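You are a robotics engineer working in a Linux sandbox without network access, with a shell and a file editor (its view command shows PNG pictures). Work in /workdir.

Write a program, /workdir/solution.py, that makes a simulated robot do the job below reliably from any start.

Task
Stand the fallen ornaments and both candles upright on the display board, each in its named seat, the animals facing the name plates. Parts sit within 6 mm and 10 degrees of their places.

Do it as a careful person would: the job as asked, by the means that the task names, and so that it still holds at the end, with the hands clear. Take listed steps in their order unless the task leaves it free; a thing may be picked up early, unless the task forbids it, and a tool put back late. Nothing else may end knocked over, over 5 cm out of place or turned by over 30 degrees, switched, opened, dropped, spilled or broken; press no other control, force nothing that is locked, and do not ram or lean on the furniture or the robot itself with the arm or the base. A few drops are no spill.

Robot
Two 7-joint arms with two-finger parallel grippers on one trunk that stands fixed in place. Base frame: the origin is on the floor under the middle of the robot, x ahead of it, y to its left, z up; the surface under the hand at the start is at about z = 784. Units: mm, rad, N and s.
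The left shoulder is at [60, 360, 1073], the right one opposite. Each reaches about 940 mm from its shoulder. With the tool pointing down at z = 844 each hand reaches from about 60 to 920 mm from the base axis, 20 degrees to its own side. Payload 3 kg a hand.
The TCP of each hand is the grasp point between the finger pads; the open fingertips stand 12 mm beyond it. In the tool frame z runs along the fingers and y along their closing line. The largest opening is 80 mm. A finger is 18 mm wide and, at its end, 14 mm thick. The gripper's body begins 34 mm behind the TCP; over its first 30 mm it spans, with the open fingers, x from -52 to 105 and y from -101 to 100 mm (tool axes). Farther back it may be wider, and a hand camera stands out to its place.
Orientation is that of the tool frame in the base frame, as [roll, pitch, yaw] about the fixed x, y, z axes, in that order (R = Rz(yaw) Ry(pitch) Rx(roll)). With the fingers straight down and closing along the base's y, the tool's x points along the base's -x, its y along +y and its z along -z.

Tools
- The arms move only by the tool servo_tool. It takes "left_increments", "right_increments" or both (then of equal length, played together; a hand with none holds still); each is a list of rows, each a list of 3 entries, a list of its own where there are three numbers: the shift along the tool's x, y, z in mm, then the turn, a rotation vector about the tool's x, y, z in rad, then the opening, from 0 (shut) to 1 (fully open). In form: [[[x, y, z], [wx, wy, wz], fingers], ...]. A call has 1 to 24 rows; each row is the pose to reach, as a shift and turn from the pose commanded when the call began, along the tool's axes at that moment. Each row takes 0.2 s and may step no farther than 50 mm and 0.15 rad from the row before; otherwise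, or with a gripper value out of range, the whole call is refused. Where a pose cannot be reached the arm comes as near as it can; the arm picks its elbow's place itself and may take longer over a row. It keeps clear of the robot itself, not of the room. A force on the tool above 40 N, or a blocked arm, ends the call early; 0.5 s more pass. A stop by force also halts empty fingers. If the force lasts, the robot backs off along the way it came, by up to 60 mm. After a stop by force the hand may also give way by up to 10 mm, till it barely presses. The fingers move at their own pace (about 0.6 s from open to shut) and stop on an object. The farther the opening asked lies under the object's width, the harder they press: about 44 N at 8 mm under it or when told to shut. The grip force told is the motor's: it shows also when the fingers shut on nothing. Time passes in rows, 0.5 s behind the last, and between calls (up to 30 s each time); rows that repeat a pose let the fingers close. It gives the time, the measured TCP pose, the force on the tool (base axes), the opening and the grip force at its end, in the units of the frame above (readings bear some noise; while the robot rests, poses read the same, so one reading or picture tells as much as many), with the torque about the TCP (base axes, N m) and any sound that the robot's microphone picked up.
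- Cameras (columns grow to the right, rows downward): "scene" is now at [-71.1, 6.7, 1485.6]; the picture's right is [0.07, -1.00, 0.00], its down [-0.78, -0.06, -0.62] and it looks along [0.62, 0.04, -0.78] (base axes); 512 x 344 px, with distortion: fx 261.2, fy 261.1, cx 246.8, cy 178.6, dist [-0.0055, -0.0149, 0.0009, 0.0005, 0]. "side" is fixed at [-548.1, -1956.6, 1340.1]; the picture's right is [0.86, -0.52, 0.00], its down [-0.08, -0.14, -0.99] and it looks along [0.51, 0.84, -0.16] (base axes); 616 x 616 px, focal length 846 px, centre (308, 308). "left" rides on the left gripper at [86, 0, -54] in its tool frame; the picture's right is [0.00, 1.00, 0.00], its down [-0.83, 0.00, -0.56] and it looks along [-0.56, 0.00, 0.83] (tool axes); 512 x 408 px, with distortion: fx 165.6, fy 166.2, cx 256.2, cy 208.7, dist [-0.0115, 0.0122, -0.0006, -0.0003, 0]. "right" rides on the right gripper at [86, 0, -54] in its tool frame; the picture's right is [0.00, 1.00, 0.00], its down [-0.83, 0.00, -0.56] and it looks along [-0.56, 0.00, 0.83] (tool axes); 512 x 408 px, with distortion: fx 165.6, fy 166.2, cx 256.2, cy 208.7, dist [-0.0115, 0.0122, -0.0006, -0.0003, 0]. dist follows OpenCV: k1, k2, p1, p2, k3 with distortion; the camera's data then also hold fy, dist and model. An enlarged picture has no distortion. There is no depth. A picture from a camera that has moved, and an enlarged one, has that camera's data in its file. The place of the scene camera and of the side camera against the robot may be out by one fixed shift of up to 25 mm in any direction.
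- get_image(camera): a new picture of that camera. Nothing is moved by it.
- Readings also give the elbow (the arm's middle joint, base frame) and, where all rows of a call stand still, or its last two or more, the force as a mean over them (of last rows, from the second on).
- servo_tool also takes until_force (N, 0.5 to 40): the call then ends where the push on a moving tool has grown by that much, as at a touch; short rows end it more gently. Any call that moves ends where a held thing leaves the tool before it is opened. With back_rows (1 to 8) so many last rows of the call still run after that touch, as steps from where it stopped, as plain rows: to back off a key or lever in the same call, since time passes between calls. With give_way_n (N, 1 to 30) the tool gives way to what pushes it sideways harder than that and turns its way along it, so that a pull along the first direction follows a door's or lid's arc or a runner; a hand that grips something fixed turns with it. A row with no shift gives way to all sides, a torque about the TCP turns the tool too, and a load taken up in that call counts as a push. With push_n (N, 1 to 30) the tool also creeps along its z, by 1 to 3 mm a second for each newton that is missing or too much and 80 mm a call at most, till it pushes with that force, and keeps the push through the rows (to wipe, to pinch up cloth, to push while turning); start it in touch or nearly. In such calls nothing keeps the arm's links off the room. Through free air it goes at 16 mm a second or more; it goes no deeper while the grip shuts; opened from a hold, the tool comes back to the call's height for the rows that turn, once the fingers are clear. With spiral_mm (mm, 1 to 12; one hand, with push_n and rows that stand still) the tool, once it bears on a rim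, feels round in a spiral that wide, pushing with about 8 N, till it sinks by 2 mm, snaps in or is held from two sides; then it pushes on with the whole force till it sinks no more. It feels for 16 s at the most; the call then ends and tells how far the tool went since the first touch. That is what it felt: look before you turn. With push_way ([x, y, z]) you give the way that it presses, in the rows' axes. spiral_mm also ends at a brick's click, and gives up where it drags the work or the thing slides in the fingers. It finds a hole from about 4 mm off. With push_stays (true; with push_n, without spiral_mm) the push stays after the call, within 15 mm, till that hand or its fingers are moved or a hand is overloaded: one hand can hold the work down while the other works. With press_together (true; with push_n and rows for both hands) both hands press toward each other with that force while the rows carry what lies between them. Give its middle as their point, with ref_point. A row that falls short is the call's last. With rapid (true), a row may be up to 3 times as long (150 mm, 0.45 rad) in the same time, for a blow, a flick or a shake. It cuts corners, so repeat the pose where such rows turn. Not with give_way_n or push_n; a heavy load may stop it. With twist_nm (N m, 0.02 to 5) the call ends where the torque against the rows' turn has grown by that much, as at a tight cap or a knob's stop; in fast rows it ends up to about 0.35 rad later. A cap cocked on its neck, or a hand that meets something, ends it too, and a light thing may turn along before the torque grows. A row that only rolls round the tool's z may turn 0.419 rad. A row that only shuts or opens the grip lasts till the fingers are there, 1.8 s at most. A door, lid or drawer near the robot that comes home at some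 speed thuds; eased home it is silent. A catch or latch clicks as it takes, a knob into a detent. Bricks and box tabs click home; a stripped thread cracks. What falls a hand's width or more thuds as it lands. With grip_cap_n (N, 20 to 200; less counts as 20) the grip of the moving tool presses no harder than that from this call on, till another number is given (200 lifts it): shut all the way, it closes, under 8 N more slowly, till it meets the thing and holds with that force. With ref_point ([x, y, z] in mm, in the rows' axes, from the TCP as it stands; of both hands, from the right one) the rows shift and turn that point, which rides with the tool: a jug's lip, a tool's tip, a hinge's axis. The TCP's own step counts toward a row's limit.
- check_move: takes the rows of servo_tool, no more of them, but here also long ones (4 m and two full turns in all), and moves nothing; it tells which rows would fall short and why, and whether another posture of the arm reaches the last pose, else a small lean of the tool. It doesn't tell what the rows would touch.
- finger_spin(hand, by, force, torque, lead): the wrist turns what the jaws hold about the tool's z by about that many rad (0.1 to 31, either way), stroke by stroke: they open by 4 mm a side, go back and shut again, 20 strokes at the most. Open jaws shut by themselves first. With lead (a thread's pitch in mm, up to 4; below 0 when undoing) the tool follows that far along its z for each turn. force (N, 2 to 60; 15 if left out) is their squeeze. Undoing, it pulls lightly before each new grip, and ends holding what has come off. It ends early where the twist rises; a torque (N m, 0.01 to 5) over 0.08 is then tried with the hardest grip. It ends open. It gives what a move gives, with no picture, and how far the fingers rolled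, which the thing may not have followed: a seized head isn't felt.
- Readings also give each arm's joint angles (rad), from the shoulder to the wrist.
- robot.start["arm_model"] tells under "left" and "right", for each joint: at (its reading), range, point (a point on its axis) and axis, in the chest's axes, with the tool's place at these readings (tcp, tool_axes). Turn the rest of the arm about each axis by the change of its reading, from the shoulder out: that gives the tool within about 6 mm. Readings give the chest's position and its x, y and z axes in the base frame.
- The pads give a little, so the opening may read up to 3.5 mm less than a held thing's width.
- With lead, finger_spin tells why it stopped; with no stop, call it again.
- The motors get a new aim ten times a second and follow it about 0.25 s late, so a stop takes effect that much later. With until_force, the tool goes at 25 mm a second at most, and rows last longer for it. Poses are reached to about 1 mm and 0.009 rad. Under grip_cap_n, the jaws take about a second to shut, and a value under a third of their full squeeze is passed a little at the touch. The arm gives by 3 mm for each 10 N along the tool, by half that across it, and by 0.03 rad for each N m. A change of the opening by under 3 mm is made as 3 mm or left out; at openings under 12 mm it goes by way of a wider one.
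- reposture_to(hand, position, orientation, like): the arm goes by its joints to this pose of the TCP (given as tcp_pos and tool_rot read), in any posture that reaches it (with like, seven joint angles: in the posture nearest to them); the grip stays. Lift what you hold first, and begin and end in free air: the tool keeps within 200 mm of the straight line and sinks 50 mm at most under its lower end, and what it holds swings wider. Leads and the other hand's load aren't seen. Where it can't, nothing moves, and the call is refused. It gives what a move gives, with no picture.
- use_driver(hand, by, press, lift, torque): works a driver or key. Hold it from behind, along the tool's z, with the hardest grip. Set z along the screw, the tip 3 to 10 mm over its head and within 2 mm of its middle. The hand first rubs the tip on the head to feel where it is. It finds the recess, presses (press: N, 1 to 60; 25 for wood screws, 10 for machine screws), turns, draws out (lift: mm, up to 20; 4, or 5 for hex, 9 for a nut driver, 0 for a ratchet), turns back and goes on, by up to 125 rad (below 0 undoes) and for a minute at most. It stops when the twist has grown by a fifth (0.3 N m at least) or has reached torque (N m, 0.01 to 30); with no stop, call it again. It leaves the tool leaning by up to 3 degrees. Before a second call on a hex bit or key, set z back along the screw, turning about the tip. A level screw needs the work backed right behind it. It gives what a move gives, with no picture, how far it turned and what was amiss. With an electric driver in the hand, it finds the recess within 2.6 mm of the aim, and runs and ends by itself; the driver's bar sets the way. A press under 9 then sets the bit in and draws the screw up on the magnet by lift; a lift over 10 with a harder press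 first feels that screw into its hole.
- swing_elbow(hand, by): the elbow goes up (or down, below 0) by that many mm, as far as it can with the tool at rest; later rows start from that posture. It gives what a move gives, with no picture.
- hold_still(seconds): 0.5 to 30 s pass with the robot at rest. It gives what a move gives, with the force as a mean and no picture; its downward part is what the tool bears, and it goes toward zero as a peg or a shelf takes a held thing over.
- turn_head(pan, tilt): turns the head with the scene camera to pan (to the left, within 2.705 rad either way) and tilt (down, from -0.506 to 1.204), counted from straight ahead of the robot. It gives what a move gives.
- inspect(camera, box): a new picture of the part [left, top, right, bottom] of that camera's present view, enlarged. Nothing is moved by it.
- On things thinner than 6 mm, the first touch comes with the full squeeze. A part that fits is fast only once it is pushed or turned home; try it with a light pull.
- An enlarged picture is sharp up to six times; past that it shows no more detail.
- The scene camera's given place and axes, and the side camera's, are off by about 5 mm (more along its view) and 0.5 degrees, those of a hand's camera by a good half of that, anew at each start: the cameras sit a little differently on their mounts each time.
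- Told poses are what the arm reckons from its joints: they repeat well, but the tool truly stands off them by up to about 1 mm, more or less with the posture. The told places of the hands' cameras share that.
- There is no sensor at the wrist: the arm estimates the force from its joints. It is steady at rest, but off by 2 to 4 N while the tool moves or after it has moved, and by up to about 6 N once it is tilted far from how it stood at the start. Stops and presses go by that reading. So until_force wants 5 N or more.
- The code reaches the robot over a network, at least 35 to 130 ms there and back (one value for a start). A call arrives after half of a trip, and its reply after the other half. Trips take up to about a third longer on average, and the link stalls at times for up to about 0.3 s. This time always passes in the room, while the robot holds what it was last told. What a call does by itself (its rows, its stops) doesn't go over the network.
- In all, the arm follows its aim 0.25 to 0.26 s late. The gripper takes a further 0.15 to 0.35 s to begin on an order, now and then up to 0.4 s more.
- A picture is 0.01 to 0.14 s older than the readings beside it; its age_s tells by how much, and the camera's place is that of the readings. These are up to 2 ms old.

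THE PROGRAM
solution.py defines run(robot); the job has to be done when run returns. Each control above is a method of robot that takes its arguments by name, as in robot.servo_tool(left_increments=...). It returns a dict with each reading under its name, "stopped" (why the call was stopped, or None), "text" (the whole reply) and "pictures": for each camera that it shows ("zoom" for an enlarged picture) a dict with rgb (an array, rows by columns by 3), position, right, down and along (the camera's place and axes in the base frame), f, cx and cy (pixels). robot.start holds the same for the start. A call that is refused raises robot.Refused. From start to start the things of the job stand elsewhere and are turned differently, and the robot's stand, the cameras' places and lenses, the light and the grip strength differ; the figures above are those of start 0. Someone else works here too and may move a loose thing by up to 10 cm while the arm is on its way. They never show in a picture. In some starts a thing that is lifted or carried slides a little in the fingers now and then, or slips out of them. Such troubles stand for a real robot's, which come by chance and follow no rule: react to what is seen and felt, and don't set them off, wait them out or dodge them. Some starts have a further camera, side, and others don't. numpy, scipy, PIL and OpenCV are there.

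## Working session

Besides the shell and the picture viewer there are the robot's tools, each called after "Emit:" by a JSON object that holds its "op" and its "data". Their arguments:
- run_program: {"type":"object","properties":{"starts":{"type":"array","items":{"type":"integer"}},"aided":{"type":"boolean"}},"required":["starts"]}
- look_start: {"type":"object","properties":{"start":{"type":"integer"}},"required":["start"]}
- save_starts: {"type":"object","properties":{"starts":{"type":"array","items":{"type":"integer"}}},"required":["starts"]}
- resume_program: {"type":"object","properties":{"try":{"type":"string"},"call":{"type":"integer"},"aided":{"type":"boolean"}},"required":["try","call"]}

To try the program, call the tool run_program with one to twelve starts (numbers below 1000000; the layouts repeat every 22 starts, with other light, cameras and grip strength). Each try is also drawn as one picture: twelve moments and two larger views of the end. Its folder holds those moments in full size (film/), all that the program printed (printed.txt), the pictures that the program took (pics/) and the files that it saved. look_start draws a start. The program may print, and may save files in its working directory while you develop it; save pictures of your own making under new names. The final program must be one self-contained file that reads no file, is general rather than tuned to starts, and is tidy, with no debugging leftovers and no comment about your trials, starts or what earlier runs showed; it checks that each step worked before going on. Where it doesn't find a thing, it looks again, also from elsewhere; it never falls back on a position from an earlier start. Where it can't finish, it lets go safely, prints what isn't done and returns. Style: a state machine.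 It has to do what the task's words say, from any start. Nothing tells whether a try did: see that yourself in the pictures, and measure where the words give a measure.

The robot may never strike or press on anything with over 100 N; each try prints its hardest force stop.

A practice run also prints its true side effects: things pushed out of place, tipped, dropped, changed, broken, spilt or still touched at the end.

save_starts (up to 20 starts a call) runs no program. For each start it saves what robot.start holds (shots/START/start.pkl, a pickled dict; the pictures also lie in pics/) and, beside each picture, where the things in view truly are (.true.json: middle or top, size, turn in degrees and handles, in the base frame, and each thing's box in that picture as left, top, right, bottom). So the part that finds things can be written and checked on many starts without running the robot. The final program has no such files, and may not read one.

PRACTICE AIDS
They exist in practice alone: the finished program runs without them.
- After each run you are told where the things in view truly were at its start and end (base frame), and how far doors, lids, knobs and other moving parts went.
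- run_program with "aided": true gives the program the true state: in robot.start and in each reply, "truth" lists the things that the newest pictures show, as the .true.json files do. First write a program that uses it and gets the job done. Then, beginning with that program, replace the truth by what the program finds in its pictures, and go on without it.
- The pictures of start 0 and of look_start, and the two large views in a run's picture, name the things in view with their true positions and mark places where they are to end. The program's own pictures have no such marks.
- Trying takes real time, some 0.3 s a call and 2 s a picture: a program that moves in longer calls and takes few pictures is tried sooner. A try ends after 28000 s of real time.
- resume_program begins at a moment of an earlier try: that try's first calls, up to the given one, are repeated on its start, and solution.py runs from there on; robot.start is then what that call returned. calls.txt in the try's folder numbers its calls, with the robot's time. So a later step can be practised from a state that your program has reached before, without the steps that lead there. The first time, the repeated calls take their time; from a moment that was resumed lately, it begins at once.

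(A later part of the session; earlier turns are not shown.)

```bash
cd /workdir; cat src/70_plans.py src/80_skills.py
```

```text
# ------------------------------------------------------------------ planning

APPROACH, HOVER = 70.0, 45.0
SEAT_LEAN, POT_SEAT_LEAN = 41, 86
STANDING_HEADROOM = 6.0
PURPOSES = {"seat": 0.0, "stand": 3.0, "pass": 3.5, "lay": 14.0, "shift": 0.0}
MEETING_PLACES = ((405, 0, 885), (385, 0, 915), (385, 0, 965))


def approaches(tools):
    return np.stack([backed(tools, distance) for distance in (APPROACH, 40, 15, 0)], 1)


def descents(tools):
    return np.stack([shifted(tools, Z * height) for height in (HOVER, 20, 0)], 1)


def clearance(obstacles, tools, opening):
    """The least clearance of the hand over each row of tool poses (n, k, 4, 4)."""
    flat = tools.reshape(-1, 4, 4)
    gaps = [obstacles.hand_gap(flat[first:first + 200], opening) for first in range(0, len(flat), 200)]
    return np.concatenate(gaps).reshape(tools.shape[:2]).min(1)


def seats_directly(shape, grasp):
    return grasp.lean <= (POT_SEAT_LEAN if shape.leafy else SEAT_LEAN) and not grasp.rough


def plan_lowering(hand, thing, grasp, places, costs, room):
    """A reach that sets the held thing down at one of the places, with this much room round it."""
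    cell, tools = hand.cell, places @ grasp.tool
    obstacles, ways = cell.obstacles(hand, thing, parked=True), descents(tools)
    others = np.vstack([NOTHING, *cell.screens(thing)])
    costs = costs + crowding(clearance(obstacles, np.concatenate([ways, approaches(tools)], 1), grasp.opening), 2, 10)
    costs += crowding(obstacles.hand_gap(ways[:, 0], grasp.opening), 5, 25) / 2
    for number in np.flatnonzero(np.isfinite(costs)):
        balls = move_balls(places[number], thing.shape.balls)
        costs[number] += crowding(ball_gaps(balls[None], others)[0], room, 2 * room + 10)
        costs[number] += crowding(obstacles.ball_gap(balls[None] + (0, 0, HOVER, 0))[0], 3, 10)
    reach = next(reaches(hand, ways, costs, obstacles, 48, grasp.carried(thing.shape)), None)
    if reach:
        reach.place = places[reach.number]
    return reach


def plan_seating(hand, thing, grasp):
    """A reach that sets the held thing into a free seat of its name; the reach's seat says which."""
    cell = hand.cell
    seats, places = zip(*[(seat, place) for seat in cell.free_seats(thing) for place in seat.poses(cell.board)])
    costs = np.array([grasp.lean / 30 + 0.002 * seat.centre[1] * -np.sign(hand.arm.shoulder[1]) for seat in seats])
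    reach = plan_lowering(hand, thing, grasp, np.array(places), costs, 2)
    if reach:
        reach.seat = seats[reach.number]
    return reach


def edge_costs(cell, shape, places):
    """What it costs to lay a thing down so near to the board or to the table's edge."""
    from_edge = apply(inverse(cell.room) @ places, shape.spheres[:, :3])[..., :2] - FURNITURE[0][0][:2]
    from_board = np.abs(apply(inverse(cell.board) @ places, shape.spheres[:, :3])[..., :2]) - BOARD_HALF
    return crowding(from_edge.min((1, 2)), 25, 50) + crowding(from_board.max(2).min(1), 6, 12)


def plan_putting(hand, thing, grasp, rotation):
    """A reach that puts the held thing on the free table before the board, tilted as by the rotation."""
    cell, shape = hand.cell, thing.shape
    wanted = 240 if shape.leafy else np.clip(cell.free_seats(thing)[0].centre[1], -120, 120)
    sites = list(itertools.product((-150, -200), range(-240, 241, 80), range(0, 360, 30)))
    places = np.array([cell.room @ shape.resting(turn(Z, yaw) @ rotation, (x, y, -BOARD_THICKNESS)) for x, y, yaw in sites])
    costs = np.array([abs(y - wanted) / 300 + (-150 - x) / 150 for x, y, _ in sites]) + edge_costs(cell, shape, places)
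    return plan_lowering(hand, thing, grasp, places, costs, 35)


def plan_shifting(hand, thing, grasp, frame):
    """A reach that lays the thing down as it lay at this pose, but a little farther from the others."""
    def room(places):
        return ball_gaps(move_balls(np.array(places), shape.balls), others)

    cell, shape = hand.cell, thing.shape
    others, obstacles = np.vstack([NOTHING, *cell.screens(thing)]), cell.obstacles(hand, thing, parked=True)
    shifts = np.array([(x, side * y, 0) for x in (-5, -15, -30) for y in range(30, 81, 10) for side in (1, -1)], float)
    costs = np.linalg.norm(shifts, axis=1) / 150 + crowding(-shifts[:, 0], 0, 15) / 2
    places, halfway = (np.array([shifted(frame, cell.board[:3, :3] @ shift * part) for shift in shifts]) for part in (1, 0.5))
    ways = approaches(places @ grasp.tool)
    costs += edge_costs(cell, shape, places) + crowding(room(places), 5, 100) + np.where(room(halfway) < room([frame]), np.inf, 0)
    costs += crowding(clearance(obstacles, np.concatenate([ways, shifted(halfway @ grasp.tool, Z * 12)[:, None]], 1), grasp.opening), 1, 10)
    reach = next(reaches(hand, ways, costs, obstacles), None)
    if reach:
        reach.place = places[reach.number]
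    return reach


def mutual_gaps(one, other, relative, fine=False):
    """Gaps between two grippers, for poses (n, 4, 4) of the other in the frame of the one."""
    def gaps(gripper, frames, of):
        return gripper.boxes.distance(apply(frames, (of.fine_points if fine else of.points)[:, :3])).min(1)

    return np.minimum(gaps(one, relative, other), gaps(other, inverse(relative), one))


def passing_gap(given, taken, relative):
    """The least gap between the grippers while the taker comes in and the giver draws back."""
    coming = np.array([backed(relative, distance) for distance in (0, 12, 30, 60)])
    going = np.array([shifted(relative, Z * distance) for distance in (0, 12, 30, 60)])
    return min(mutual_gaps(Gripper.at(given.width), Gripper.at(taken.opening), coming, True).min(),
               mutual_gaps(Gripper.at(given.opening), Gripper.at(taken.width), going, True).min())


@functools.cache
def takings(shape):
    """The grasps by which a second hand may take a thing over, as tool poses in its frame."""
    options = [(grasp, variant @ grasp.tool) for grasp in shape.grasps if seats_directly(shape, grasp)
               for variant in shape.variants(np.eye(4))]
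    return [grasp for grasp, _ in options], np.array([tool for _, tool in options])


@functools.cache
def partners(shape, grasp):
    """The best grasps for taking the thing from a hand that holds it like this, with what they cost."""
    grasps, tools = takings(shape)
    relative, own = inverse(grasp.tool) @ tools, np.array([other.cost + other.lean / 30 for other in grasps])
    narrowest = Gripper.at(min(other.opening for other in grasps))
    least, found = own + crowding(mutual_gaps(Gripper.at(grasp.width), narrowest, relative), 2.5, 10), []
    for number in np.argsort(least)[:min(60, np.isfinite(least).sum())]:
        if len(found) > 3 and least[number] > found[3][0]:
            break
        other = grasps[number]
        cost = own[number] + crowding(passing_gap(grasp, other, relative[number]), 2.5, 10)
        if np.isfinite(cost):
            found = sorted(found + [(float(cost), Grasp(tools[number], other.width, other.cost))], key=lambda one: one[0])
    return found


def meeting_poses(giver, grasp, other, upright):
    """Poses of a thing between the hands, such that each hand comes from its own side and from above."""
    ahead, side = grasp.tool[:3, 2], np.sign(giver.arm.shoulder[1])
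    across = unit(other.tool[:3, 2] - ahead)
    down = -Z if upright else ahead + other.tool[:3, 2]
    own = tool_pose((grasp.tool[:3, 3] + other.tool[:3, 3]) / 2, down - across * (down @ across), across)
    attitudes = list(itertools.product((0, 30, -30, 60, -60), (0, 30, 60), (0, 25, -25)))
    frames = [pose(turn(Z, yaw) @ turn(Y, -pitch) @ turn(X, roll)) @ tool_pose((0, 0, 0), -Z, Y * side) @ inverse(own)
              for yaw, pitch, roll in attitudes]
    tolls = (0.004, 0.04, 0.02) if upright else (0.004, 0.002, 0.004)
    costs = [np.abs(attitude) @ tolls + place[2] / 100 for place in MEETING_PLACES for attitude in attitudes]
    return np.array([shifted(frame, place) for place in MEETING_PLACES for frame in frames]), np.array(costs) - min(costs)


def plan_pass(giver, thing, grasp):
    """The giver's reach to a meeting of the hands; with it comes the taker's reach."""
    cell, taker, obstacles = giver.cell, giver.other, giver.cell.obstacles(without=thing)
    seatings = [(cost, plan_seating(taker, thing, other), other) for cost, other in partners(thing.shape, grasp)[:4]]
    for seating, other in sorted([(cost + reach.cost, other) for cost, reach, other in seatings if reach], key=lambda one: one[0]):
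        frames, costs = meeting_poses(giver, grasp, other, thing.shape.leafy)
        costs += crowding(obstacles.ball_gap(move_balls(frames, thing.shape.balls)), 15, 35)
        giving, taking = approaches(frames @ grasp.tool), approaches(frames @ other.tool)
        costs += crowding(np.minimum(clearance(obstacles, giving, grasp.opening), clearance(obstacles, taking, other.opening)), 15, 35)
        costs += sum(hand.arm.postures(ways[:, -1])[1].min(1) for hand, ways in ((giver, giving), (taker, taking))) * 0.7
        for gives in itertools.islice(reaches(giver, giving, costs, obstacles, 24, grasp.carried(thing.shape)), 6):
            arm = giver.solid(gives.joints[-1], gripper=False)[1]
            way, arms = taking[[gives.number]], Obstacles(obstacles.boxes.boxes, [obstacles.balls, *arm])
            held = Obstacles(arms.boxes.boxes, [arms.balls, move_balls(frames[gives.number], thing.shape.foliage)])
            takes = next(reaches(taker, way, crowding(clearance(arms, way, other.opening), 8, 20), held), None)
            if takes and Obstacles([(np.eye(4), *ROBOT_STAND)], taker.solid(takes.joints[-1], gripper=False)[1]).hand_gap(
                    giving[gives.number], grasp.opening).min() > 8:
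                gives.takes, takes.grasp = takes, other
                gives.cost = (gives.cost + takes.cost) / 2 + seating - seatings[0][0]
                return gives
    return None


def plan_onward(hand, thing, grasp, purpose, picked_at):
    if purpose == "seat":
        return plan_seating(hand, thing, grasp)
    if purpose == "pass":
        return plan_pass(hand, thing, grasp)
    if purpose == "shift":
        return plan_shifting(hand, thing, grasp, picked_at)
    return plan_putting(hand, thing, grasp, np.eye(3) if purpose == "stand" else picked_at[:3, :3])


def purpose_cost(shape, grasp, purpose):
    """How ill a grasp suits a purpose: to seat the thing, stand it up, pass it on, lay it aside or shift it."""
    if purpose == "seat":
        return grasp.lean / 30 if seats_directly(shape, grasp) else np.inf
    if purpose == "stand":
        return float(crowding(grasp.headroom, STANDING_HEADROOM, 16))
    if purpose == "pass":
        return partners(shape, grasp)[0][0] if partners(shape, grasp) else np.inf
    return 0.0


def pick_obstacles(cell, thing):
    """What a hand must keep clear of to grip the thing, the ground that it lies on included."""
    ground = pose(None, (*thing.centre[:2], min(thing.shape.lowest(thing.pose) + 1.5, cell.ground(thing.centre) + 3)))
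    return cell.obstacles(without=thing, more=[(ground, (-70, -70, -9), (70, 70, 0))])


def pick_options(cell, thing, rough):
    """The grasps that there is room for: each with the thing's pose that it belongs to, its way in and its cost."""
    shape, obstacles, options = thing.shape, pick_obstacles(cell, thing), []
    frames, floor = shape.variants(thing.pose), thing.shape.lowest(thing.pose)
    for grasp in [grasp for grasp in shape.grasps if rough or not grasp.rough]:
        tools = frames @ grasp.tool
        lowest = apply(tools, Gripper.at(grasp.opening).points[:, :3])[..., 2].min(1)
        options += [(grasp, frames[k], tools[k]) for k in np.flatnonzero((lowest > floor + 1) & (tools[:, 2, 2] < 0.15))]
    if not options:
        return [], [], None, np.zeros(0)
    grasps, frames, tools = zip(*options)
    ways, openings = approaches(np.array(tools)), np.array([grasp.opening for grasp in grasps])
    costs, everything = np.array([grasp.cost for grasp in grasps]), cell.obstacles()
    for failed in thing.failed_grips:
        relative = inverse(failed) @ ways[:, -1]
        costs += 3 * ((np.abs(np.einsum("nii->ni", relative)).min(1) > 0.93) & (np.linalg.norm(relative[:, :3, 3], axis=1) < 8))
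    for opening in set(openings):
        same = openings == opening
        passed = np.concatenate([ways[same], shifted(ways[same, -1:], Z * 30)], 1)
        costs[same] += crowding(clearance(obstacles, passed, opening), 1, 9)
        costs[same] += crowding(clearance(everything, ways[same, :1], opening), 4, 25) / 2
    return grasps, frames, ways, costs


def purpose_costs(shape, grasps, costs, purpose, bound):
    """The costs of the grasps with those of a purpose added. Passes are slow to judge, so only the likely ones are."""
    costs, totals = costs + PURPOSES[purpose], np.full(len(costs), np.inf)
    for number in np.argsort(costs)[:(costs < bound).sum()]:
        if purpose == "pass" and np.isfinite(totals).sum() > 24 and costs[number] > totals.min():
            break
        totals[number] = costs[number] + purpose_cost(shape, grasps[number], purpose)
    return totals


def plan_pick(cell, thing, purposes):
    """The best reach to grip the thing for one of the purposes; with it come its grasp and purpose."""
    grasps, frames, ways, costs = pick_options(cell, thing, "shift" in purposes)
    best = None
    for purpose in purposes if np.isfinite(costs).any() else ():
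        totals = purpose_costs(thing.shape, grasps, costs, purpose, best.cost if best else np.inf)
        for hand in cell.hands.values():
            tried = set()
            for reach in reaches(hand, ways, totals, cell.obstacles(hand, parked=True)):
                grasp = grasps[reach.number]
                if len(tried) > 8 or (best and reach.cost > best.cost):
                    break
                onward = None if grasp in tried else plan_onward(hand, thing, grasp, purpose, frames[reach.number])
                tried.add(grasp)
                if onward:
                    reach.cost += onward.cost / 2
                    reach.grasp, reach.place, reach.purpose = grasp, frames[reach.number], purpose
                    best = reach if best is None or reach.cost < best.cost else best
                    break
    return best


# ------------------------------------------------------------------ handling

RIM_HEIGHT = 4.7
RIM_SEARCH = ((0, 0), (0, 0), (2.5, 0), (-2.5, 0), (0, 2), (0, -2))


def grip(hand, thing, grasp, frame):
    """Shuts the fingers on the thing at this pose, and checks by their opening that they hold it as meant."""
    width = hand.shut()
    least = 0.6 * thing.shape.least_width if grasp.rough else grasp.width - 9
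    if not least < width < min(grasp.width + 6, grasp.opening - 3):
        raise Trouble(f"the {hand.name} hand met {width:.0f} mm in place of the {thing.name}'s {grasp.width:.0f} mm")
    off = apply(inverse(frame @ grasp.tool), hand.tool[:3, 3]) * (1, 0, 1)
    hand.load, hand.grasp = thing, Grasp(grasp.tool @ pose(None, off), grasp.width)


def close_in(hand, thing, goal):
    if hand.line(backed(goal, 45), 10, PULL_N) or hand.feel(goal) > 4:
        raise Trouble(f"the {hand.name} hand met something on its way to the {thing.name}")


def pick_up(thing, reach, views):
    """Grips the thing. Returns False, without touching it, if a last look calls for another plan."""
    hand, grasp, shape = reach.hand, reach.grasp, thing.shape
    cell = hand.cell
    hand.other.park()
    hand.open(grasp.opening)
    reach.enter()
    views.insert(0, zoom_on(cell.cameras[hand.name], shape, thing.pose))
    locate(cell, thing, views)
    place = nearest(shape.variants(thing.pose), reach.place)
    goal = place @ grasp.tool
    if departs(goal, reach.goal, 8, 8) or clearance(pick_obstacles(cell, thing), approaches(goal[None]), grasp.opening)[0] < 0:
        return False
    thing.failed_grips.append(goal)
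    close_in(hand, thing, goal)
    grip(hand, thing, grasp, place)
    thing.failed_grips.pop()
    thing.pose, thing.seat, thing.picked_at = None, None, place
    thing.picks += 1
    return True


def measure_load(hand, helper):
    """Sees how the held thing sits in the fingers, with the hand's own camera and one that looks from the side."""
    views = [zoom_on(camera, hand.load.shape, hand.load_pose) for camera in (helper, hand.cell.cameras[hand.name])]
    frame = fit_held(hand.load.shape, hand.load_pose, backed(hand.tool, -PAD_MIDDLE), views, hand.cell.screens())
    hand.grasp = Grasp(inverse(frame) @ hand.tool, hand.grasp.width)
    return views


def hand_over(gives):
    """Passes the held thing to the other hand. Returns False if it has moved in the fingers too far for this plan."""
    giver, taker, grasp = gives.hand, gives.takes.hand, gives.takes.grasp
    thing, planned = giver.load, giver.grasp
    giver.travel(gives.joints[-1], gives.goal)
    taker.open(grasp.opening)
    gives.takes.enter()
    measure_load(giver, giver.cell.cameras[taker.name])
    goal = giver.load_pose @ grasp.tool
    if departs(giver.grasp.tool, planned.tool, 12, 15) or passing_gap(giver.grasp, grasp, inverse(giver.tool) @ goal) < 1:
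        return False
    close_in(taker, thing, goal)
    grip(taker, thing, grasp, giver.load_pose)
    let_go(giver)
    taker.check({"stopped": None})
    return True


def let_go(hand):
    """Opens the fingers and draws the hand back along them."""
    opening = hand.grasp.opening
    hand.load = hand.grasp = None
    hand.open(opening)
    hand.line(backed(hand.tool, APPROACH), 6, PULL_N)


def post_watch(holder, goal):
    """Brings the other hand's camera to watch a setting down; if there is no room, the head's has to do."""
    reach = plan_watch(holder, goal)
    if reach:
        reach.hand.open(OPENING)
        reach.enter()
    return holder.cell.cameras[reach.hand.name if reach else "scene"]


def lower(hand, goal):
    """Feels down to the goal and a little beyond. Returns how far above it the held thing came to bear."""
    hand.settle(shifted(goal, Z * (POCKET_DEPTH + 4)))
    hand.feel(shifted(goal, -Z * 7), 2)
    return hand.tool[2, 3] - goal[2, 3]


def set_down(reach):
    """Sets the held thing on the reach's place and returns the views of it there.

    Returns None, still holding it, if it or the board has moved too far for this plan.
    """
    hand, thing, place, seat = reach.hand, reach.hand.load, reach.place, reach.seat
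    cell = hand.cell
    hand.other.park()
    reach.enter()
    watcher = post_watch(hand, reach.goal)
    if not board_stays(cell, overview(cell)):
        return None
    for attempt, aside in enumerate(RIM_SEARCH):
        for height in (HOVER, 16, 13)[bool(attempt):]:
            if hand.line(shifted(place @ hand.grasp.tool, Z * height), 6, PULL_N):
                raise Trouble(f"the {thing.name} met something on its way down")
            believed = hand.load_pose
            measure_load(hand, watcher)
            goal = place @ hand.grasp.tool
            if departs(goal, reach.goal, 15, 15) or clearance(cell.obstacles(hand), descents(goal[None]), hand.grasp.opening)[0] < 0:
                return None
            if height < HOVER and not departs(believed, hand.load_pose, 1.2, 2):
                break
        height = lower(hand, shifted(goal, (*aside, 0)))
        measure_load(hand, watcher)
        if not seat or (height < RIM_HEIGHT and sits_in(cell, seat, hand.load_pose)):
            thing.pose = hand.load_pose
            let_go(hand)
            return [zoom_on(camera, thing.shape, thing.pose) for camera in (watcher, cell.cameras[hand.name])]
        hand.line(shifted(hand.tool, Z * 8), 4, PULL_N)
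    raise Trouble(f"the {thing.name} does not go into its seat")


def shift_aside(hand):
    """Lifts the gripped thing a little and lays it down farther from the others."""
    thing, start = hand.load, hand.tool
    reach = plan_shifting(hand, thing, hand.grasp, thing.picked_at)
    if reach:
        shift = (reach.place - thing.picked_at)[:3, 3]
        hand.line(shifted(start, Z * 12 + shift * (0.5, 0, 0)), 4, PULL_N)
        hand.line(shifted(start, Z * 12 + shift), 5, PULL_N)
        hand.feel(shifted(hand.tool, Z * (start[2, 3] - hand.tool[2, 3])), 2)
    thing.pose = shifted(thing.picked_at, (hand.tool - start)[:3, 3] * (1, 1, 0))
    let_go(hand)


def sits_in(cell, seat, frame):
    """Whether a thing at this pose stands in the seat: in place, facing the right way, with no foot on the rim."""
    off = inverse(nearest(seat.poses(cell.board), frame)) @ frame
    feet = apply(off, border(np.zeros(3), seat.half - 4, seat.round)[0])
    return not departs(off, np.eye(4), 5, 180 if seat.round else 8) and is_upright(off) and feet[:, 2].max() < RIM_HEIGHT


def check_seat(cell, thing, views):
    """Measures whether the thing stands in a free seat of its name, and notes that seat."""
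    thing.seat = None
    for seat in cell.free_seats(thing) if is_upright(thing.pose) else ():
        if difference(seat.poses(cell.board)[0], thing.pose)[0] < 12 and sits_in(
                cell, seat, fit(thing.shape, thing.pose, views, SEATED_PLAY, cell.screens(thing))):
            thing.seat = seat
    return thing.seat is not None
```

```bash
cd /workdir; cat src/90_job.py src/66_search.py
```

```text
# --------------------------------------------------------- the state machine

MOST_TROUBLES, MOST_PICKS, MOST_SHIFTS, MOST_REPLANS = 30, 9, 3, 4
WAYS_TO_SEAT, LAY, SHIFT = ("seat", "stand", "pass"), ("lay",), ("shift",)
POT_ROOM = 40.0


class Job:
    """Each state is a method that does one step, checks it and returns the next state."""

    def __init__(self, robot):
        self.cell = Cell(robot)
        self.aligned = False
        self.thing = self.purposes = self.views = self.reach = None
        self.replans = self.troubles = 0

    @property
    def holder(self):
        return next((hand for hand in self.cell.hands.values() if hand.load), None)

    def run(self):
        state = self.align
        while state:
            try:
                state = state()
            except Trouble as trouble:
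                print(f"{state.__name__}: {trouble}")
                self.troubles += 1
                if self.thing:
                    self.thing.setbacks += 1
                state = self.recover if self.troubles < MOST_TROUBLES else self.finish

    def align(self):
        align_cameras(self.cell)
        self.aligned = True
        return self.survey

    def survey(self):
        self.thing = None
        survey(self.cell)
        return self.choose

    def agenda(self):
        """What to try next, the best first: things, each with the purposes to pick it up for."""
        waiting = [thing for thing in self.cell.placed()
                   if not thing.seat and thing.setbacks < MOST_SETBACKS and thing.picks < MOST_PICKS]
        small, pots = ([thing for thing in waiting if thing.shape.leafy == leafy] for leafy in (False, True))
        in_the_way = [pot for pot in pots if not pot.shifts
                      and any(ball_gaps(thing.balls[None], pot.balls)[0] < POT_ROOM for thing in small)]
        rounds = ((in_the_way, SHIFT), (small, WAYS_TO_SEAT), (pots if small else [], SHIFT), (small, LAY), (small, SHIFT),
                  (pots, WAYS_TO_SEAT), (pots, LAY))
        return [(thing, purposes) for things, purposes in rounds for thing in things
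                if purposes != SHIFT or thing.shifts < MOST_SHIFTS]

    def choose(self):
        looks = {}
        for self.thing, self.purposes in self.agenda():
            self.views = looks[self.thing] = looks.get(self.thing) or examine(self.cell, self.thing)
            if check_seat(self.cell, self.thing, self.views):
                return self.survey
            self.reach, self.replans = plan_pick(self.cell, self.thing, self.purposes), 0
            if self.reach:
                return self.pick
        lost = [thing for thing in self.cell.things if thing.pose is None and thing.setbacks < MOST_SETBACKS]
        return self.survey if lost else self.finish

    def count_replan(self):
        self.replans += 1
        if self.replans > MOST_REPLANS:
            self.replans = 0
            raise Trouble(f"no plan for the {self.thing.name} holds")

    def pick(self):
        if not pick_up(self.thing, self.reach, self.views):
            self.count_replan()
            self.reach = plan_pick(self.cell, self.thing, self.purposes)
            return self.pick if self.reach else self.choose
        self.purposes = (self.reach.purpose,)
        return self.shift if self.reach.purpose == "shift" else self.lift

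    def shift(self):
        self.thing.shifts += 1
        shift_aside(self.holder)
        return self.recover

    def lift(self):
        self.holder.withdraw()
        return self.route

    def route(self):
        """Plans where the held thing goes next, as it now sits in the fingers."""
        hand, thing = self.holder, self.thing
        purposes = LAY if thing.setbacks >= MOST_SETBACKS else ("seat", *self.purposes, *WAYS_TO_SEAT, "lay")
        for purpose in dict.fromkeys(purposes):
            if purpose != "shift" and np.isfinite(purpose_cost(thing.shape, hand.grasp, purpose)):
                self.reach = plan_onward(hand, thing, hand.grasp, purpose, thing.picked_at)
                if self.reach:
                    return self.pass_on if purpose == "pass" else self.place
        return self.abandon

    def pass_on(self):
        if hand_over(self.reach):
            self.purposes = ("stand",)
        else:
            self.count_replan()
        self.holder.other.park()
        return self.route

    def place(self):
        self.views = set_down(self.reach)
        if self.views:
            return self.verify
        self.count_replan()
        self.holder.other.park()
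        return self.lift

    def verify(self):
        cell, thing = self.cell, self.thing
        locate(cell, thing, self.views)
        if self.reach.seat:
            if not check_seat(cell, thing, self.views):
                raise Trouble(f"the {thing.name} does not stand in its seat")
            print(f"the {thing.name} stands in its seat")
        return self.survey

    def abandon(self):
        """Lowers the held thing straight down until it bears on something, and lets go."""
        hand = self.holder
        hand.feel(shifted(hand.tool, Z * (TABLE_HEIGHT - 5 - self.thing.shape.lowest(hand.load_pose))))
        self.thing.pose = hand.load_pose
        let_go(hand)
        raise Trouble(f"there was no way on for the {self.thing.name}")

    def recover(self):
        """Frees the hands, and goes on with what one of them holds or else with a new look round."""
        for hand in self.cell.hands.values():
            if hand.lost_load:
                hand.load = hand.grasp = None
            if not hand.load and hand.fingers == 0:
                hand.open(max(hand.width + 12, 30))
        for hand in sorted(self.cell.hands.values(), key=lambda hand: hand.load is not None) if self.cell.board is not None else ():
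            hand.withdraw()
        if not self.holder:
            return self.survey if self.aligned else self.align
        self.holder.other.park()
        return self.lift if self.thing.setbacks < MOST_SETBACKS + 2 else self.abandon

    def finish(self):
        """Lets go, takes the hands clear and tells what is not done."""
        steps = [self.abandon] * bool(self.holder)
        steps += [self.cell.park_hands, *(hand.park for hand in self.cell.hands.values())] * self.aligned
        for step in steps:
            try:
                step()
            except Trouble as trouble:
                print(f"finish: {trouble}")
        undone = [thing.name for thing in self.cell.things if not thing.seat]
        print("Not done: " + ", ".join(undone) if undone else "All things stand in their seats.")


def run(robot):
    Job(robot).run()


MOST_SETBACKS = 6
SEARCH_ORDER = ("flowers", "tiger", "spray", "candle", "lion", "panda", "rhino")


def zoom_on(camera, shape, frame):
    """An enlarged picture of a thing."""
    pot_alone = shape.leafy and camera.hand
    view = camera.look([(*apply(frame, Z * 40), 100) if pot_alone else (*apply(frame, shape.centre), shape.radius + 35)])
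    return anchored(camera, view, shape, frame)


def anchored(camera, view, shape, frame):
    """The view set true by the board's edges, or where they are unclear, by those last seen from about here."""
    cell, told = camera.cell, view.told
    if cell.on_board(frame[:3, 3]):
        known = camera.anchor and not departs(camera.anchor[0], told, 90, 15)
        if known:
            view.told = camera.anchor[1] @ told
        board, met = calibrate(cell.board, [view], NEARBY_PLAY, FIXED, cell.screens() + [move_balls(frame, shape.balls)])
        if met > 0.6 and not (known and departs(board, cell.board, 1.5, 1, apply(inverse(board), frame[:3, 3]))):
            view.told = cell.board @ inverse(board) @ view.told
            camera.anchor = (told, view.told @ inverse(told)) if camera.hand else None
    return view


def overview(cell):
    corners = [(x, y, 30, 150) for x in (-220, 300) for y in (-330, 330)] + [(345, 0, 150, 80)]
    return cell.cameras["scene"].look(move_balls(cell.room, np.array(corners, float)))


def spot_freshener(cell, view):
    """Finds the air freshener, a tall pale can behind the board that the hands must keep clear of."""
    probes = [((0, 27 * side, z), (0, 49 * side, z), 0.1) for side in (1, -1) for z in range(15, 200, 20)]
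    probes += [((-12, y, z), (-out, y, 0), 0.08) for y in (-12, 0, 12) for z, out in ((6, 20), (14, 28))]
    probes += [((26, y, 208), (56, y, 212), 0.17) for y in (-12, 0, 12)]
    inner, outer, weights = (np.array(column, float) for column in zip(*probes))
    places = apply(cell.room, [(x, y, -BOARD_THICKNESS) for x in range(100, 386, 5) for y in range(-330, 351, 5)])
    ahead = unit((places - view.eye) * (1, 1, 0))
    axes = np.stack([ahead, np.cross(Z, ahead), np.broadcast_to(Z, ahead.shape)], 1)
    inner, outer, paleness = places[:, None] + inner @ axes, places[:, None] + outer @ axes, view.tones @ np.float32((1, -2, 3))
    scores = (np.clip(view.sample(paleness, inner) - view.sample(paleness, outer), -0.4, 0.4) * view.inside(outer)) @ weights
    for thing in cell.placed():
        scores[cdist(places, apply(thing.pose, thing.shape.spheres[:, :3])).min(1) < 35] = 0
    best = (scores > scores.max() - 0.08) & (np.linalg.norm(places - places[scores.argmax()], axis=1) < 40)
    if scores.max() > 0.8:
        cell.freshener = pose(cell.room[:3, :3], places[best].mean(0))


def sightings(cell, thing, view):
    """Places on the table where the picture has the thing's colour and no other thing is known."""
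    shape, places = thing.shape, []
    others = np.vstack([NOTHING] + [move_balls(other.pose, other.shape.balls[other.shape.balls[:, 3] < 17])
                                    for other in cell.placed(thing)])
    height = cell.board[2, 3] + (80 if shape.leafy else 5)
    for ray in spots(view, shape):
        place = view.eye + ray * (height - view.eye[2]) / min(ray[2], -0.05)
        if cell.on_table(place + shape.leafy * 60 * unit(cell.room[:3, 3] - place)) and view.sees(place[None], [others])[0]:
            places.append(place)
    return places


def identify(cell, thing, view, place):
    """How the thing would best lie about this place to explain the picture: (agreement, pose)."""
    shape, screens, found = thing.shape, cell.screens(thing), [(0.0, None)]
    place = next((seen for seen in sightings(cell, thing, view) if np.linalg.norm(seen - place) < shape.radius + 10), place)
    for guess in resting_guesses(view, shape, place, cell.ground(place), screens):
        guess = shifted(guess, Z * (cell.ground(apply(guess, shape.centre)) - cell.ground(place)))
        for reaches in (NEAR_SEARCH, WIDE_SEARCH):
            frame = fit_resting(shape, guess, [view], screens, reaches)
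            if all(np.linalg.norm(apply(frame, shape.centre) - other.centre) > 28 for other in cell.placed(thing)):
                found.append((agreement(shape, frame, view, screens), frame))
    return max(found, key=lambda one: one[0])


def search(cell, thing, view):
    """Looks for the thing in a wide picture, and more closely wherever that has its colour."""
    found = [(SURE, None)]
    for place in sightings(cell, thing, view)[:4]:
        close = view.camera.look([(*place, thing.shape.radius + 45)])
        found.append(identify(cell, thing, close, place))
        if found[-1][0] > GOOD:
            break
    thing.pose = max(found, key=lambda one: one[0])[1]


def confirm(cell, thing, view):
    """Checks that the thing is still where it was. If it has been moved, its pose is renewed or dropped."""
    shape, screens = thing.shape, cell.screens(thing)
    for closely in (False, True):
        view = zoom_on(view.camera, shape, thing.pose) if closely else view
        frame = fit_resting(shape, thing.pose, [view], screens)
        score = agreement(shape, frame, view, screens)
        if score > SURE and not departs(frame, thing.pose, 9, 12, shape.centre):
            return
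    in_sight = view.sees(shape.outline(thing.pose, view.eye)[0], [*screens, move_balls(thing.pose, shape.foliage)]).mean()
    if in_sight > 0.45 or (shape.leafy and colour_match(shape, thing.pose, view, screens, 1) < 0.15):
        thing.pose, thing.seat = frame if score > GOOD else None, None


def sweep(cell, missing):
    """Looks for things that the head does not see from above each part of the table."""
    for x, y in itertools.product((-170, 60, 260), (-240, 0, 240)):
        hand = cell.hands["left" if y > 0 else "right"]
        if any(thing.pose is None for thing in missing):
            hand.other.park()
            reach = plan_look(hand, apply(cell.room, [(x, y, 0)]), 330)
            if reach:
                reach.enter()
                view = cell.cameras[hand.name].look([(*apply(cell.room, (x, y, 0)), 220)])
                for thing in missing:
                    if thing.pose is None:
                        search(cell, thing, view)
    for thing in missing:
        thing.setbacks += 2 * (thing.pose is None)


def survey(cell):
    """Brings the places of all things up to date, with both hands out of the way."""
    cell.park_hands()
    view = overview(cell)
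    board_stays(cell, view)
    for thing in cell.placed():
        confirm(cell, thing, view)
    for thing in sorted(cell.things, key=lambda thing: SEARCH_ORDER.index(thing.name)):
        if thing.pose is None:
            search(cell, thing, view)
    spot_freshener(cell, view)
    sweep(cell, [thing for thing in cell.things if thing.pose is None and thing.setbacks < MOST_SETBACKS])


def locate(cell, thing, views):
    """Fits a thing that rests somewhere to the views, the newest first. Older ones count as far as that one bears them out."""
    shape, screens = thing.shape, cell.screens(thing)
    frames = [fit_resting(shape, thing.pose, views[:1], screens, reaches) for reaches in (NEAR_SEARCH, WIDE_SEARCH)]
    frames += [fit_resting(shape, nearest(seat.poses(cell.board), thing.pose), views[:1], screens)
               for seat in cell.free_seats(thing) if difference(seat.poses(cell.board)[0], thing.pose)[0] < 40]
    found = [(agreement(shape, frame, views[0], screens), frame) for frame in frames]
    if max(score for score, _ in found) < GOOD and not shape.leafy:
        score, frame = identify(cell, thing, views[0], thing.centre)
        found.append((score - 0.1, frame))
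    score, frame = max(found, key=lambda one: one[0])
    if score < DOUBTFUL:
        thing.pose = thing.seat = None
        search(cell, thing, views[0].camera.look())
        raise Trouble(f"the {thing.name} is not where it was")
    for count in range(len(views), 1, -1):
        joint = [fit_resting(shape, guess, views[:count], screens, reaches)
                 for guess, reaches in ((thing.pose, NEAR_SEARCH), (frame, NEAR_SEARCH), (frame, WIDE_SEARCH))]
        scores = np.array([[agreement(shape, one, view, screens) for view in views[:count]] for one in joint])
        best = scores.sum(1).argmax()
        if scores[best, 0] > score - 0.06:
            frame = joint[best]
            break
    thing.pose = frame


def examine(cell, thing):
    """Takes a close look at the thing with a hand's camera. Returns the views that it was fitted to."""
    shape = thing.shape
    views = [zoom_on(cell.cameras["scene"], shape, thing.pose)]
    for hand in sorted(cell.hands.values(), key=lambda hand: np.linalg.norm(hand.arm.shoulder - thing.centre)):
        reach = plan_look(hand, shape.landmarks(thing.pose), 200, [views[0].eye], thing)
        if reach:
            hand.other.park()
            reach.enter()
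            views.insert(0, zoom_on(cell.cameras[hand.name], shape, thing.pose))
            break
    locate(cell, thing, views)
    return views
```

```bash
cd /workdir; cat src/40_hand.py src/60_cell.py src/62_reach.py
```

```text
# -------------------------------------------------------------------- motion

TRAVEL_MARGIN = 22.0
FREE_GAP = 18.0
LONGEST_HOP = 0.9
TOUCH_N, PULL_N, FIRM_N, GRIP_N = 7.0, 15.0, 14.0, 40.0


class Hand:
    """One arm with its gripper: readings, planned travel and guarded straight moves."""

    def __init__(self, cell, name):
        start = cell.robot.start
        self.cell, self.name = cell, name
        self.arm = Arm(start["arm_model"][name], pose(np.array(start["chest axes"]).T, start["chest position"]))
        self.fingers = min(1.0, start[name + "_width"] / OPENING)
        self.load = self.grasp = None
        self.travelled, self.shunned = 0.0, np.zeros((0, 7))
        self.random = np.random.default_rng(0)
        joints, costs = self.arm.postures(hanging((310, math.copysign(420, self.arm.shoulder[1]), 1080))[None])
        self.home = joints[0, costs[0].argmin()]

    def reading(self, key):
        return self.cell.readings[f"{self.name}_{key}"]

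    @property
    def tool(self):
        return pose(Rotation.from_euler("xyz", self.reading("tool_rot")).as_matrix(), self.reading("tcp_pos"))

    @property
    def joints(self):
        return np.array(self.reading("joint angles"))

    @property
    def width(self):
        return self.reading("width")

    @property
    def other(self):
        return self.cell.hands[HANDS[1 - HANDS.index(self.name)]]

    @property
    def load_pose(self):
        return self.tool @ inverse(self.grasp.tool)

    @property
    def lost_load(self):
        return self.load is not None and self.width < 0.5 * self.load.shape.least_width

    def load_balls(self):
        return self.grasp.carried(self.load.shape) if self.load else None

    def solid(self, joints=None, opening=None, gripper=True):
        """Boxes and balls of this arm, as an obstacle to the other one."""
        tools, links = self.arm.outline((self.joints if joints is None else joints)[None])
        balls = [links[0], self.arm.column, move_balls(tools[0], WRIST_BALLS)]
        if not gripper:
            return [], balls
        if self.load:
            balls.append(move_balls(tools[0], self.load_balls()))
        return Gripper.at(self.width if opening is None else opening).boxes.moved(tools[0]), balls

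    def gap(self, joints, obstacles, opening, load=None):
        """Clearance of the whole arm and of a load (balls in the tool frame) at each posture."""
        tools, links = self.arm.outline(joints)
        gap = np.minimum(obstacles.hand_gap(tools, opening), obstacles.ball_gap(links))
        gap = np.minimum(gap, ball_gaps(move_balls(tools, Gripper.at(opening).points[::3]), self.arm.column))
        if load is not None:
            gap = np.minimum(gap, np.minimum(obstacles.ball_gap(move_balls(tools, load)), self.arm.load_gap(tools, links, load)))
        return gap

    def way_free(self, a, b, obstacles, margin):
        joints = np.linspace(a, b, int(np.abs(b - a).max() / 0.045) + 2)
        load = self.load_balls()
        return all((self.gap(part, obstacles, self.width, load) >= margin(part)).all()
                   for part in (joints[2::5], joints) if len(part))

    def detours(self, start, goal, count, spread):
        """Postures that put the tool above or beside its straight way."""
        mix = np.clip(self.random.uniform(-0.2, 1.2, (count, 1)), 0, 1)
        joints = start + (goal - start) * mix + self.random.normal(0, spread, (count, 7))
        tools = self.arm.outline(np.vstack([start, goal, joints]))[0]
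        offsets = self.random.uniform((-200, -120, 0), (80, 120, 300), (count, 3)) * self.random.random((count, 1)) ** 0.7
        tools[2:, :3, 3] = tools[0, :3, 3] + (tools[1, :3, 3] - tools[0, :3, 3]) * mix + offsets
        joints, found = self.arm.refine(tools[2:], joints, 12, False)
        return joints[found]

    def find_way(self, goal, obstacles):
        """Postures to pass on a clear way to the goal: a lazily checked road map. Only its ends may be tight."""
        def margin(joints):
            widening = tight + 80 * np.abs(joints[:, None] - ends).max(2)
            return np.minimum(widening.min(1), np.clip(tight.min(), room, TRAVEL_MARGIN))

        start, load, room = self.joints, self.load_balls(), TRAVEL_MARGIN
        ends = np.array([start, goal])
        tight = self.gap(ends, obstacles, self.width, load)
        if tight[1] < -5:
            raise Trouble(f"the {self.name} hand's goal is not clear")
        tight -= 0.25 * np.abs(tight) + 1
        if self.way_free(start, goal, obstacles, margin):
            return [goal]
        for count, spread, room in ((50, 0.05, TRAVEL_MARGIN), (120, 0.25, 12), (240, 0.6, 3)):
            nodes = np.vstack([ends, self.detours(start, goal, count, spread)])
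            gaps = self.gap(nodes, obstacles, self.width, load)
            usable = (gaps > margin(nodes) + 3) | (np.arange(len(nodes)) < 2)
            nodes, toll = nodes[usable], np.maximum(0, 50 - gaps[usable]) / 100
            height = self.arm.outline(nodes)[0][:, 2, 3]
            toll += (height - height.min()) / (250 if self.load else 1000)
            length = cdist(*[nodes * (1.5, 1.5, 1, 1.2, 0.7, 0.7, 0.4)] * 2) + 0.2 + (toll[:, None] + toll[None]) / 2
            checked = set()
            for _ in range(3 * count):
                total, before = dijkstra(length, indices=0, return_predecessors=True)
                if not np.isfinite(total[1]):
                    break
                way = [1]
                while way[0] != 0:
                    way.insert(0, before[way[0]])
                for a, b in zip(way, way[1:]):
                    if (a, b) not in checked and not self.way_free(nodes[a], nodes[b], obstacles, margin):
                        length[a, b] = length[b, a] = 0
                        break
                    checked.add((a, b))
                else:
                    return list(nodes[way[1:]])
        raise Trouble(f"no clear way for the {self.name} hand")

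    def hop(self, a, b, tool=None):
        """Goes from posture to posture, in pieces so short that the tool stays near the straight line of each.

        Returns False if the arm has taken another posture on the way.
        """
        tools = self.arm.outline(np.linspace(a, b, 11))[0]
        places, target = tools[:, :3, 3], tools[-1] if tool is None else tool
        astray = np.linalg.norm(places - np.linspace(places[0], places[-1], 11), axis=1).max()
        if astray < 100 and places[:, 2].min() > places[[0, -1], 2].min() - 30 and np.abs(b - a)[:6].max() < LONGEST_HOP:
            try:
                self.check(self.cell.call("reposture_to", hand=self.name, position=target[:3, 3].tolist(),
                                          orientation=euler(target[:3, :3]), like=b.tolist()))
                if departs(self.tool, target, 8, 5):
                    raise Trouble(f"the {self.name} hand did not arrive")
                return np.abs(self.joints - b).max() < 0.3
            except Refusal:
                if np.abs(b - a).max() < 0.3:
                    self.line(target)
                    return np.abs(self.joints - b).max() < 0.3
        return self.hop(a, (a + b) / 2) and self.hop((a + b) / 2, b, tool)

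    def travel(self, goal, tool=None):
        """Goes through free air to a posture. One that it fails to reach is shunned from then on."""
        self.withdraw()
        self.travelled = self.cell.readings["time_s"]
        target = self.arm.outline(goal[None])[0][0] if tool is None else tool
        try:
            for _ in range(4):
                way = [self.joints] + self.find_way(goal, self.cell.obstacles(self))
                if all(self.hop(a, b, tool if b is way[-1] else None) for a, b in zip(way, way[1:])) \
                        or not departs(self.tool, target, 8, 5):
                    return
            raise Trouble(f"the {self.name} arm does not keep to its way")
        except Trouble:
            self.shunned = np.vstack([self.shunned, goal])
            raise

    def park(self):
        if np.abs(self.joints - self.home).max() > 0.15:
            self.travel(self.home)

    def check(self, reply):
        if self.lost_load:
            raise Trouble(f"the {self.load.name} slipped out of the {self.name} hand")
        if reply["stopped"]:
            raise Trouble(reply["stopped"])

    def line(self, target, step=25.0, touch=None):
        """Moves straight to the target. With touch (N) it ends at a touch, and then returns True."""
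        options = {"until_force": touch} if touch else {}
        for _ in range(4):
            change = inverse(self.tool) @ target
            shift, spin = change[:3, 3], rotvec(change[:3, :3])
            count = max(1, math.ceil(max(np.linalg.norm(shift) / step, np.linalg.norm(spin) / 0.1)))
            rows = [[(shift * k / count).tolist(), (spin * k / count).tolist(), self.fingers]
                    for k in range(1, min(count, 24) + 1)]
            reply = self.cell.call("servo_tool", **{self.name + "_increments": rows}, **options)
            if touch and "as much as was asked" in (reply["stopped"] or ""):
                self.check({"stopped": None})
                return True
            self.check(reply)
            if not departs(self.tool, target, 3, 2):
                break
        if departs(self.tool, target, 6, 3):
            raise Trouble(f"the {self.name} hand fell short")
        return False

    def feel(self, target, step=4.0):
        """Moves toward the target until a touch that recurs at once. Returns how far it is from the target."""
        for attempt in range(5):
            before = self.tool
            if not self.line(target, step, TOUCH_N) or (attempt and difference(before, self.tool)[0] < 2):
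                break
        return difference(self.tool, target)[0]

    def withdraw(self):
        """Leaves a tight place by the straight ways that have the most room. A load first rises above the board."""
        obstacles, load = self.cell.obstacles(self), self.load_balls()
        for _ in range(5):
            low = self.load and self.load.shape.lowest(self.load_pose) < self.cell.board[2, 3] + 4
            if not low and self.gap(self.joints[None], obstacles, self.width, load)[0] > FREE_GAP:
                return
            tool, options = self.tool, []
            back, inward = -tool[:3, 2], unit((self.arm.shoulder - tool[:3, 3]) * (1, 0.3, 0))
            ways = [Z, Z + 0.4 * inward, Z + inward]
            if load is None or back[2] > 0.3:
                ways += [back, back + Z, 3 * back + Z, back + inward]
            for way, toll in zip(unit(ways), (0, 0.1, 0.2, 0.05, 0.1, 0.1, 0.2)):
                tools = np.array([shifted(tool, way * distance) for distance in (3, 8, 15, 22, 30, 40, 50)[:5 if low else 7]])
                path = self.arm.follow(self.joints, tools)
                if path is not None:
                    options.append((np.exp(-self.gap(path, obstacles, self.width, load) / 8).sum() + toll, tools[-1]))
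            if not options:
                return
            self.line((options[0] if low else min(options, key=lambda one: one[0]))[1], 6, PULL_N)

    def settle(self, target):
        """Moves straight to the target and takes out the error that remains."""
        for _ in range(3):
            if departs(self.tool, target, 0.35, 0.25):
                self.line(target)

    def open(self, opening):
        self.fingers = float(np.clip(opening / OPENING, 0, 1))
        for _ in range(3):
            if abs(self.width - self.fingers * OPENING) > 2:
                self.cell.call("servo_tool", **{self.name + "_increments": [[[0, 0, 0], [0, 0, 0], self.fingers]]})

    def shut(self):
        self.fingers = 0.0
        for _ in range(3):
            self.cell.call("servo_tool", grip_cap_n=GRIP_N, **{self.name + "_increments": [[[0, 0, 0], [0, 0, 0], 0.0]]})
            if self.reading("gripper_force") > FIRM_N:
                break
        return self.width


# ------------------------------------------------------- what the robot knows

class Thing:
    """One thing of the job. Its pose is None while it is held or has not been found."""

    def __init__(self, name):
        self.name, self.shape = name, SHAPES[name]
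        self.pose = self.picked_at = self.seat = None
        self.picks = self.shifts = self.setbacks = 0
        self.failed_grips = []

    @property
    def balls(self):
        return move_balls(self.pose, self.shape.balls)

    @property
    def centre(self):
        return apply(self.pose, self.shape.centre)


class Cell:
    """The robot with its latest readings, and the places of everything round it."""

    def __init__(self, robot):
        self.robot, self.readings = robot, dict(robot.start)
        self.hands = {name: Hand(self, name) for name in HANDS}
        self.cameras = {name: Camera(self, name) for name in HANDS + ("scene",)}
        self.things = [Thing(name) for name in ORDER]
        self.freshener = None
        self.board = self.room = None

    def call(self, control, **arguments):
        try:
            reply = getattr(self.robot, control)(**arguments)
        except self.robot.Refused as refusal:
            raise Refusal(f"{control} was refused: {refusal}") from None
        self.readings.update(reply)
        return reply

    def park_hands(self):
        """Takes both hands out of the way, first the one that came last."""
        for hand in sorted(self.hands.values(), key=lambda hand: -hand.travelled):
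            hand.park()

    def on_board(self, points):
        return (np.abs(apply(inverse(self.board), points)[..., :2]) < BOARD_HALF).all(-1)

    def in_board(self, points):
        return self.on_board(points) & (points[:, 2] < self.board[2, 3] + 1)

    def on_table(self, point):
        place = apply(inverse(self.room), point)[:2]
        return any((place > low).all() and (place < high).all() for low, high in TABLE_TOP)

    def ground(self, point):
        """About the height of what a thing at this place lies on."""
        return self.board[2, 3] - (2 if self.on_board(point) else BOARD_THICKNESS - 2)

    def placed(self, without=None):
        return [thing for thing in self.things if thing.pose is not None and thing is not without]

    def free_seats(self, thing):
        taken = [other.seat for other in self.things if other is not thing]
        return [seat for seat in SEATS if seat.name == thing.name and seat not in taken]

    def screens(self, without=None):
        """The balls of everything that stands on the table."""
        freshener = [] if self.freshener is None else [move_balls(self.freshener, FRESHENER)]
        return [thing.balls for thing in self.placed(without)] + freshener

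    def obstacles(self, hand=None, without=None, parked=False, more=()):
        """The room and the placed things, and for a given hand the other arm, as it stands or parked."""
        boxes = [(self.room, *box) for box in FURNITURE] + [(self.board, *BOARD_BOX), (np.eye(4), *ROBOT_STAND), *more]
        balls = [one + (0, 0, 0, 2) for one in self.screens(without)]
        if self.freshener is None:
            boxes.append((self.room, *BEHIND_BOARD))
        if hand:
            other_boxes, other_balls = hand.other.solid(hand.other.home if parked else None)
            boxes, balls = boxes + other_boxes, balls + other_balls
        return Obstacles(boxes, balls)


# ------------------------------------------------------------------ reaching

class Reach:
    """A hand's way to a goal: through free air to the entry, and straight on from there.

    The planners add what it is for: the thing's place at the goal, the grasp on it and its purpose,
    the seat, or the other hand's reach to take the thing over.
    """

    def __init__(self, hand, way, joints, cost, number):
        self.hand, self.entry, self.goal = hand, way[0], way[-1]
        self.joints, self.cost, self.number = joints, cost, number
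        self.place = self.grasp = self.purpose = self.seat = self.takes = None

    def enter(self):
        self.hand.travel(self.joints[0], self.entry)


def crowding(gaps, least, ample):
    """What it costs to pass this close to something; under the least gap it cannot be done."""
    return np.where(gaps < least, np.inf, 2 * (np.maximum(0, ample - gaps) / (ample - least)) ** 2)


def reaches(hand, ways, costs, obstacles, limit=192, load=NOTHING):
    """Yields those of the ways (n, k, 4, 4) that the arm can follow, roughly the cheapest first."""
    order, waiting = np.argsort(costs)[:min(limit, np.isfinite(costs).sum())], []
    while len(order):
        batch, order = order[:24], order[24:]
        joints, effort = hand.arm.postures(ways[batch, -1])
        tools, links = hand.arm.outline(joints.reshape(-1, 7))
        effort += crowding(np.minimum(obstacles.ball_gap(links), hand.arm.load_gap(tools, links, load)), 10, 45).reshape(effort.shape)
        effort += costs[batch, None] + 0.06 * np.abs(joints - hand.joints).sum(2)
        effort += 3 * (np.abs(joints[:, :, None] - hand.shunned).max(3) < 0.4).sum(2)
        for number, postures, efforts in zip(batch, joints, effort):
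            waiting += [(efforts[k], number, postures[k]) for k in np.argsort(efforts)[:min(3, np.isfinite(efforts).sum())]]
        waiting.sort(key=lambda one: one[0])
        while waiting and (not len(order) or waiting[0][0] < costs[order[0]] + 1):
            cost, number, posture = waiting.pop(0)
            path = hand.arm.follow(posture, ways[number])
            if path is None:
                continue
            tools, links = hand.arm.outline(path)
            own = ball_gaps(move_balls(tools, np.vstack([Gripper.at(OPENING).points, WRIST_BALLS])), hand.arm.column)
            if min(obstacles.ball_gap(links).min(), hand.arm.load_gap(tools, links, load).min()) > 8 and own.min() > 20:
                waiting = [one for one in waiting if one[1] != number]
                yield Reach(hand, ways[number], path, cost, number)


def viewpoints(hand, target, attitudes, distances):
    """Tool poses from which the hand's camera looks at the target; an attitude is (yaw, lean)."""
    mount = hand.cell.cameras[hand.name].mount
    tools = [hanging((0, 0, 0), yaw, lean) for yaw, lean in attitudes]
    return np.array([shifted(tool, target - apply(tool @ mount, Z * distance)) for distance in distances for tool in tools])


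def plan_view(hand, points, distance, obstacles, screens, toll, leans):
    """A reach for a clear view of the points. The toll gives the costs of the ways (n, 3) from them to the eye."""
    target = points.mean(0)
    tools = viewpoints(hand, target, itertools.product(range(0, 360, 20), leans), (distance, distance + 60, distance + 130))
    eyes = apply(tools, hand.cell.cameras[hand.name].mount[:3, 3])
    costs = crowding(obstacles.hand_gap(tools, hand.width), 20, 45) + np.linalg.norm(eyes - target, axis=1) / 120
    costs += toll(unit(eyes - target)) + [6 * screens.hide(eye, points).mean() for eye in eyes]
    return next(reaches(hand, tools[:, None], costs, obstacles), None)


def plan_look(hand, points, distance, earlier=(), subject=None):
    """A reach for a view from above, and from another side than the earlier eyes had."""
    def toll(ways):
        apart = np.arccos(np.clip(ways @ unit(np.reshape(earlier, (-1, 3)) - points.mean(0)).T, -1, 1)) / DEG
        return np.maximum(0, 0.7 - ways[:, 2]) * 4 + np.maximum(0, 50 - apart).sum(1) / 12

    cell = hand.cell
    leaves = [move_balls(subject.pose, subject.shape.foliage)] if subject else []
    screens = Obstacles([(np.eye(4), *ROBOT_STAND)], [hand.arm.column, *cell.screens(subject), *leaves])
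    return plan_view(hand, points, distance, cell.obstacles(hand, parked=True), screens, toll, (0, 20, -20, 40))


def plan_watch(holder, goal):
    """A reach for the other hand to watch from the side while the holder sets its load down and draws back."""
    cell, shape, tools = holder.cell, holder.load.shape, np.array([shifted(goal, Z * 16), goal, backed(goal, 35), backed(goal, 70)])
    path, room = holder.arm.follow(holder.joints, tools), cell.obstacles(holder.other)
    if path is None:
        return None
    solids = [holder.solid(joints, holder.grasp.opening) for joints in path]
    obstacles = Obstacles(room.boxes.boxes + [box for boxes, _ in solids for box in boxes],
                          [room.balls] + [one for _, balls in solids for one in balls])
    frame = tools[0] @ inverse(holder.grasp.tool)
    screens = Obstacles(solids[0][0], holder.solid(path[0], gripper=False)[1] + cell.screens() + [move_balls(frame, shape.foliage)])
    return plan_view(holder.other, shape.landmarks(frame), 200, obstacles, screens,
                     lambda ways: 5 * (1 - np.abs(ways @ goal[:3, 1])), (0, 15, 30, 42))
```

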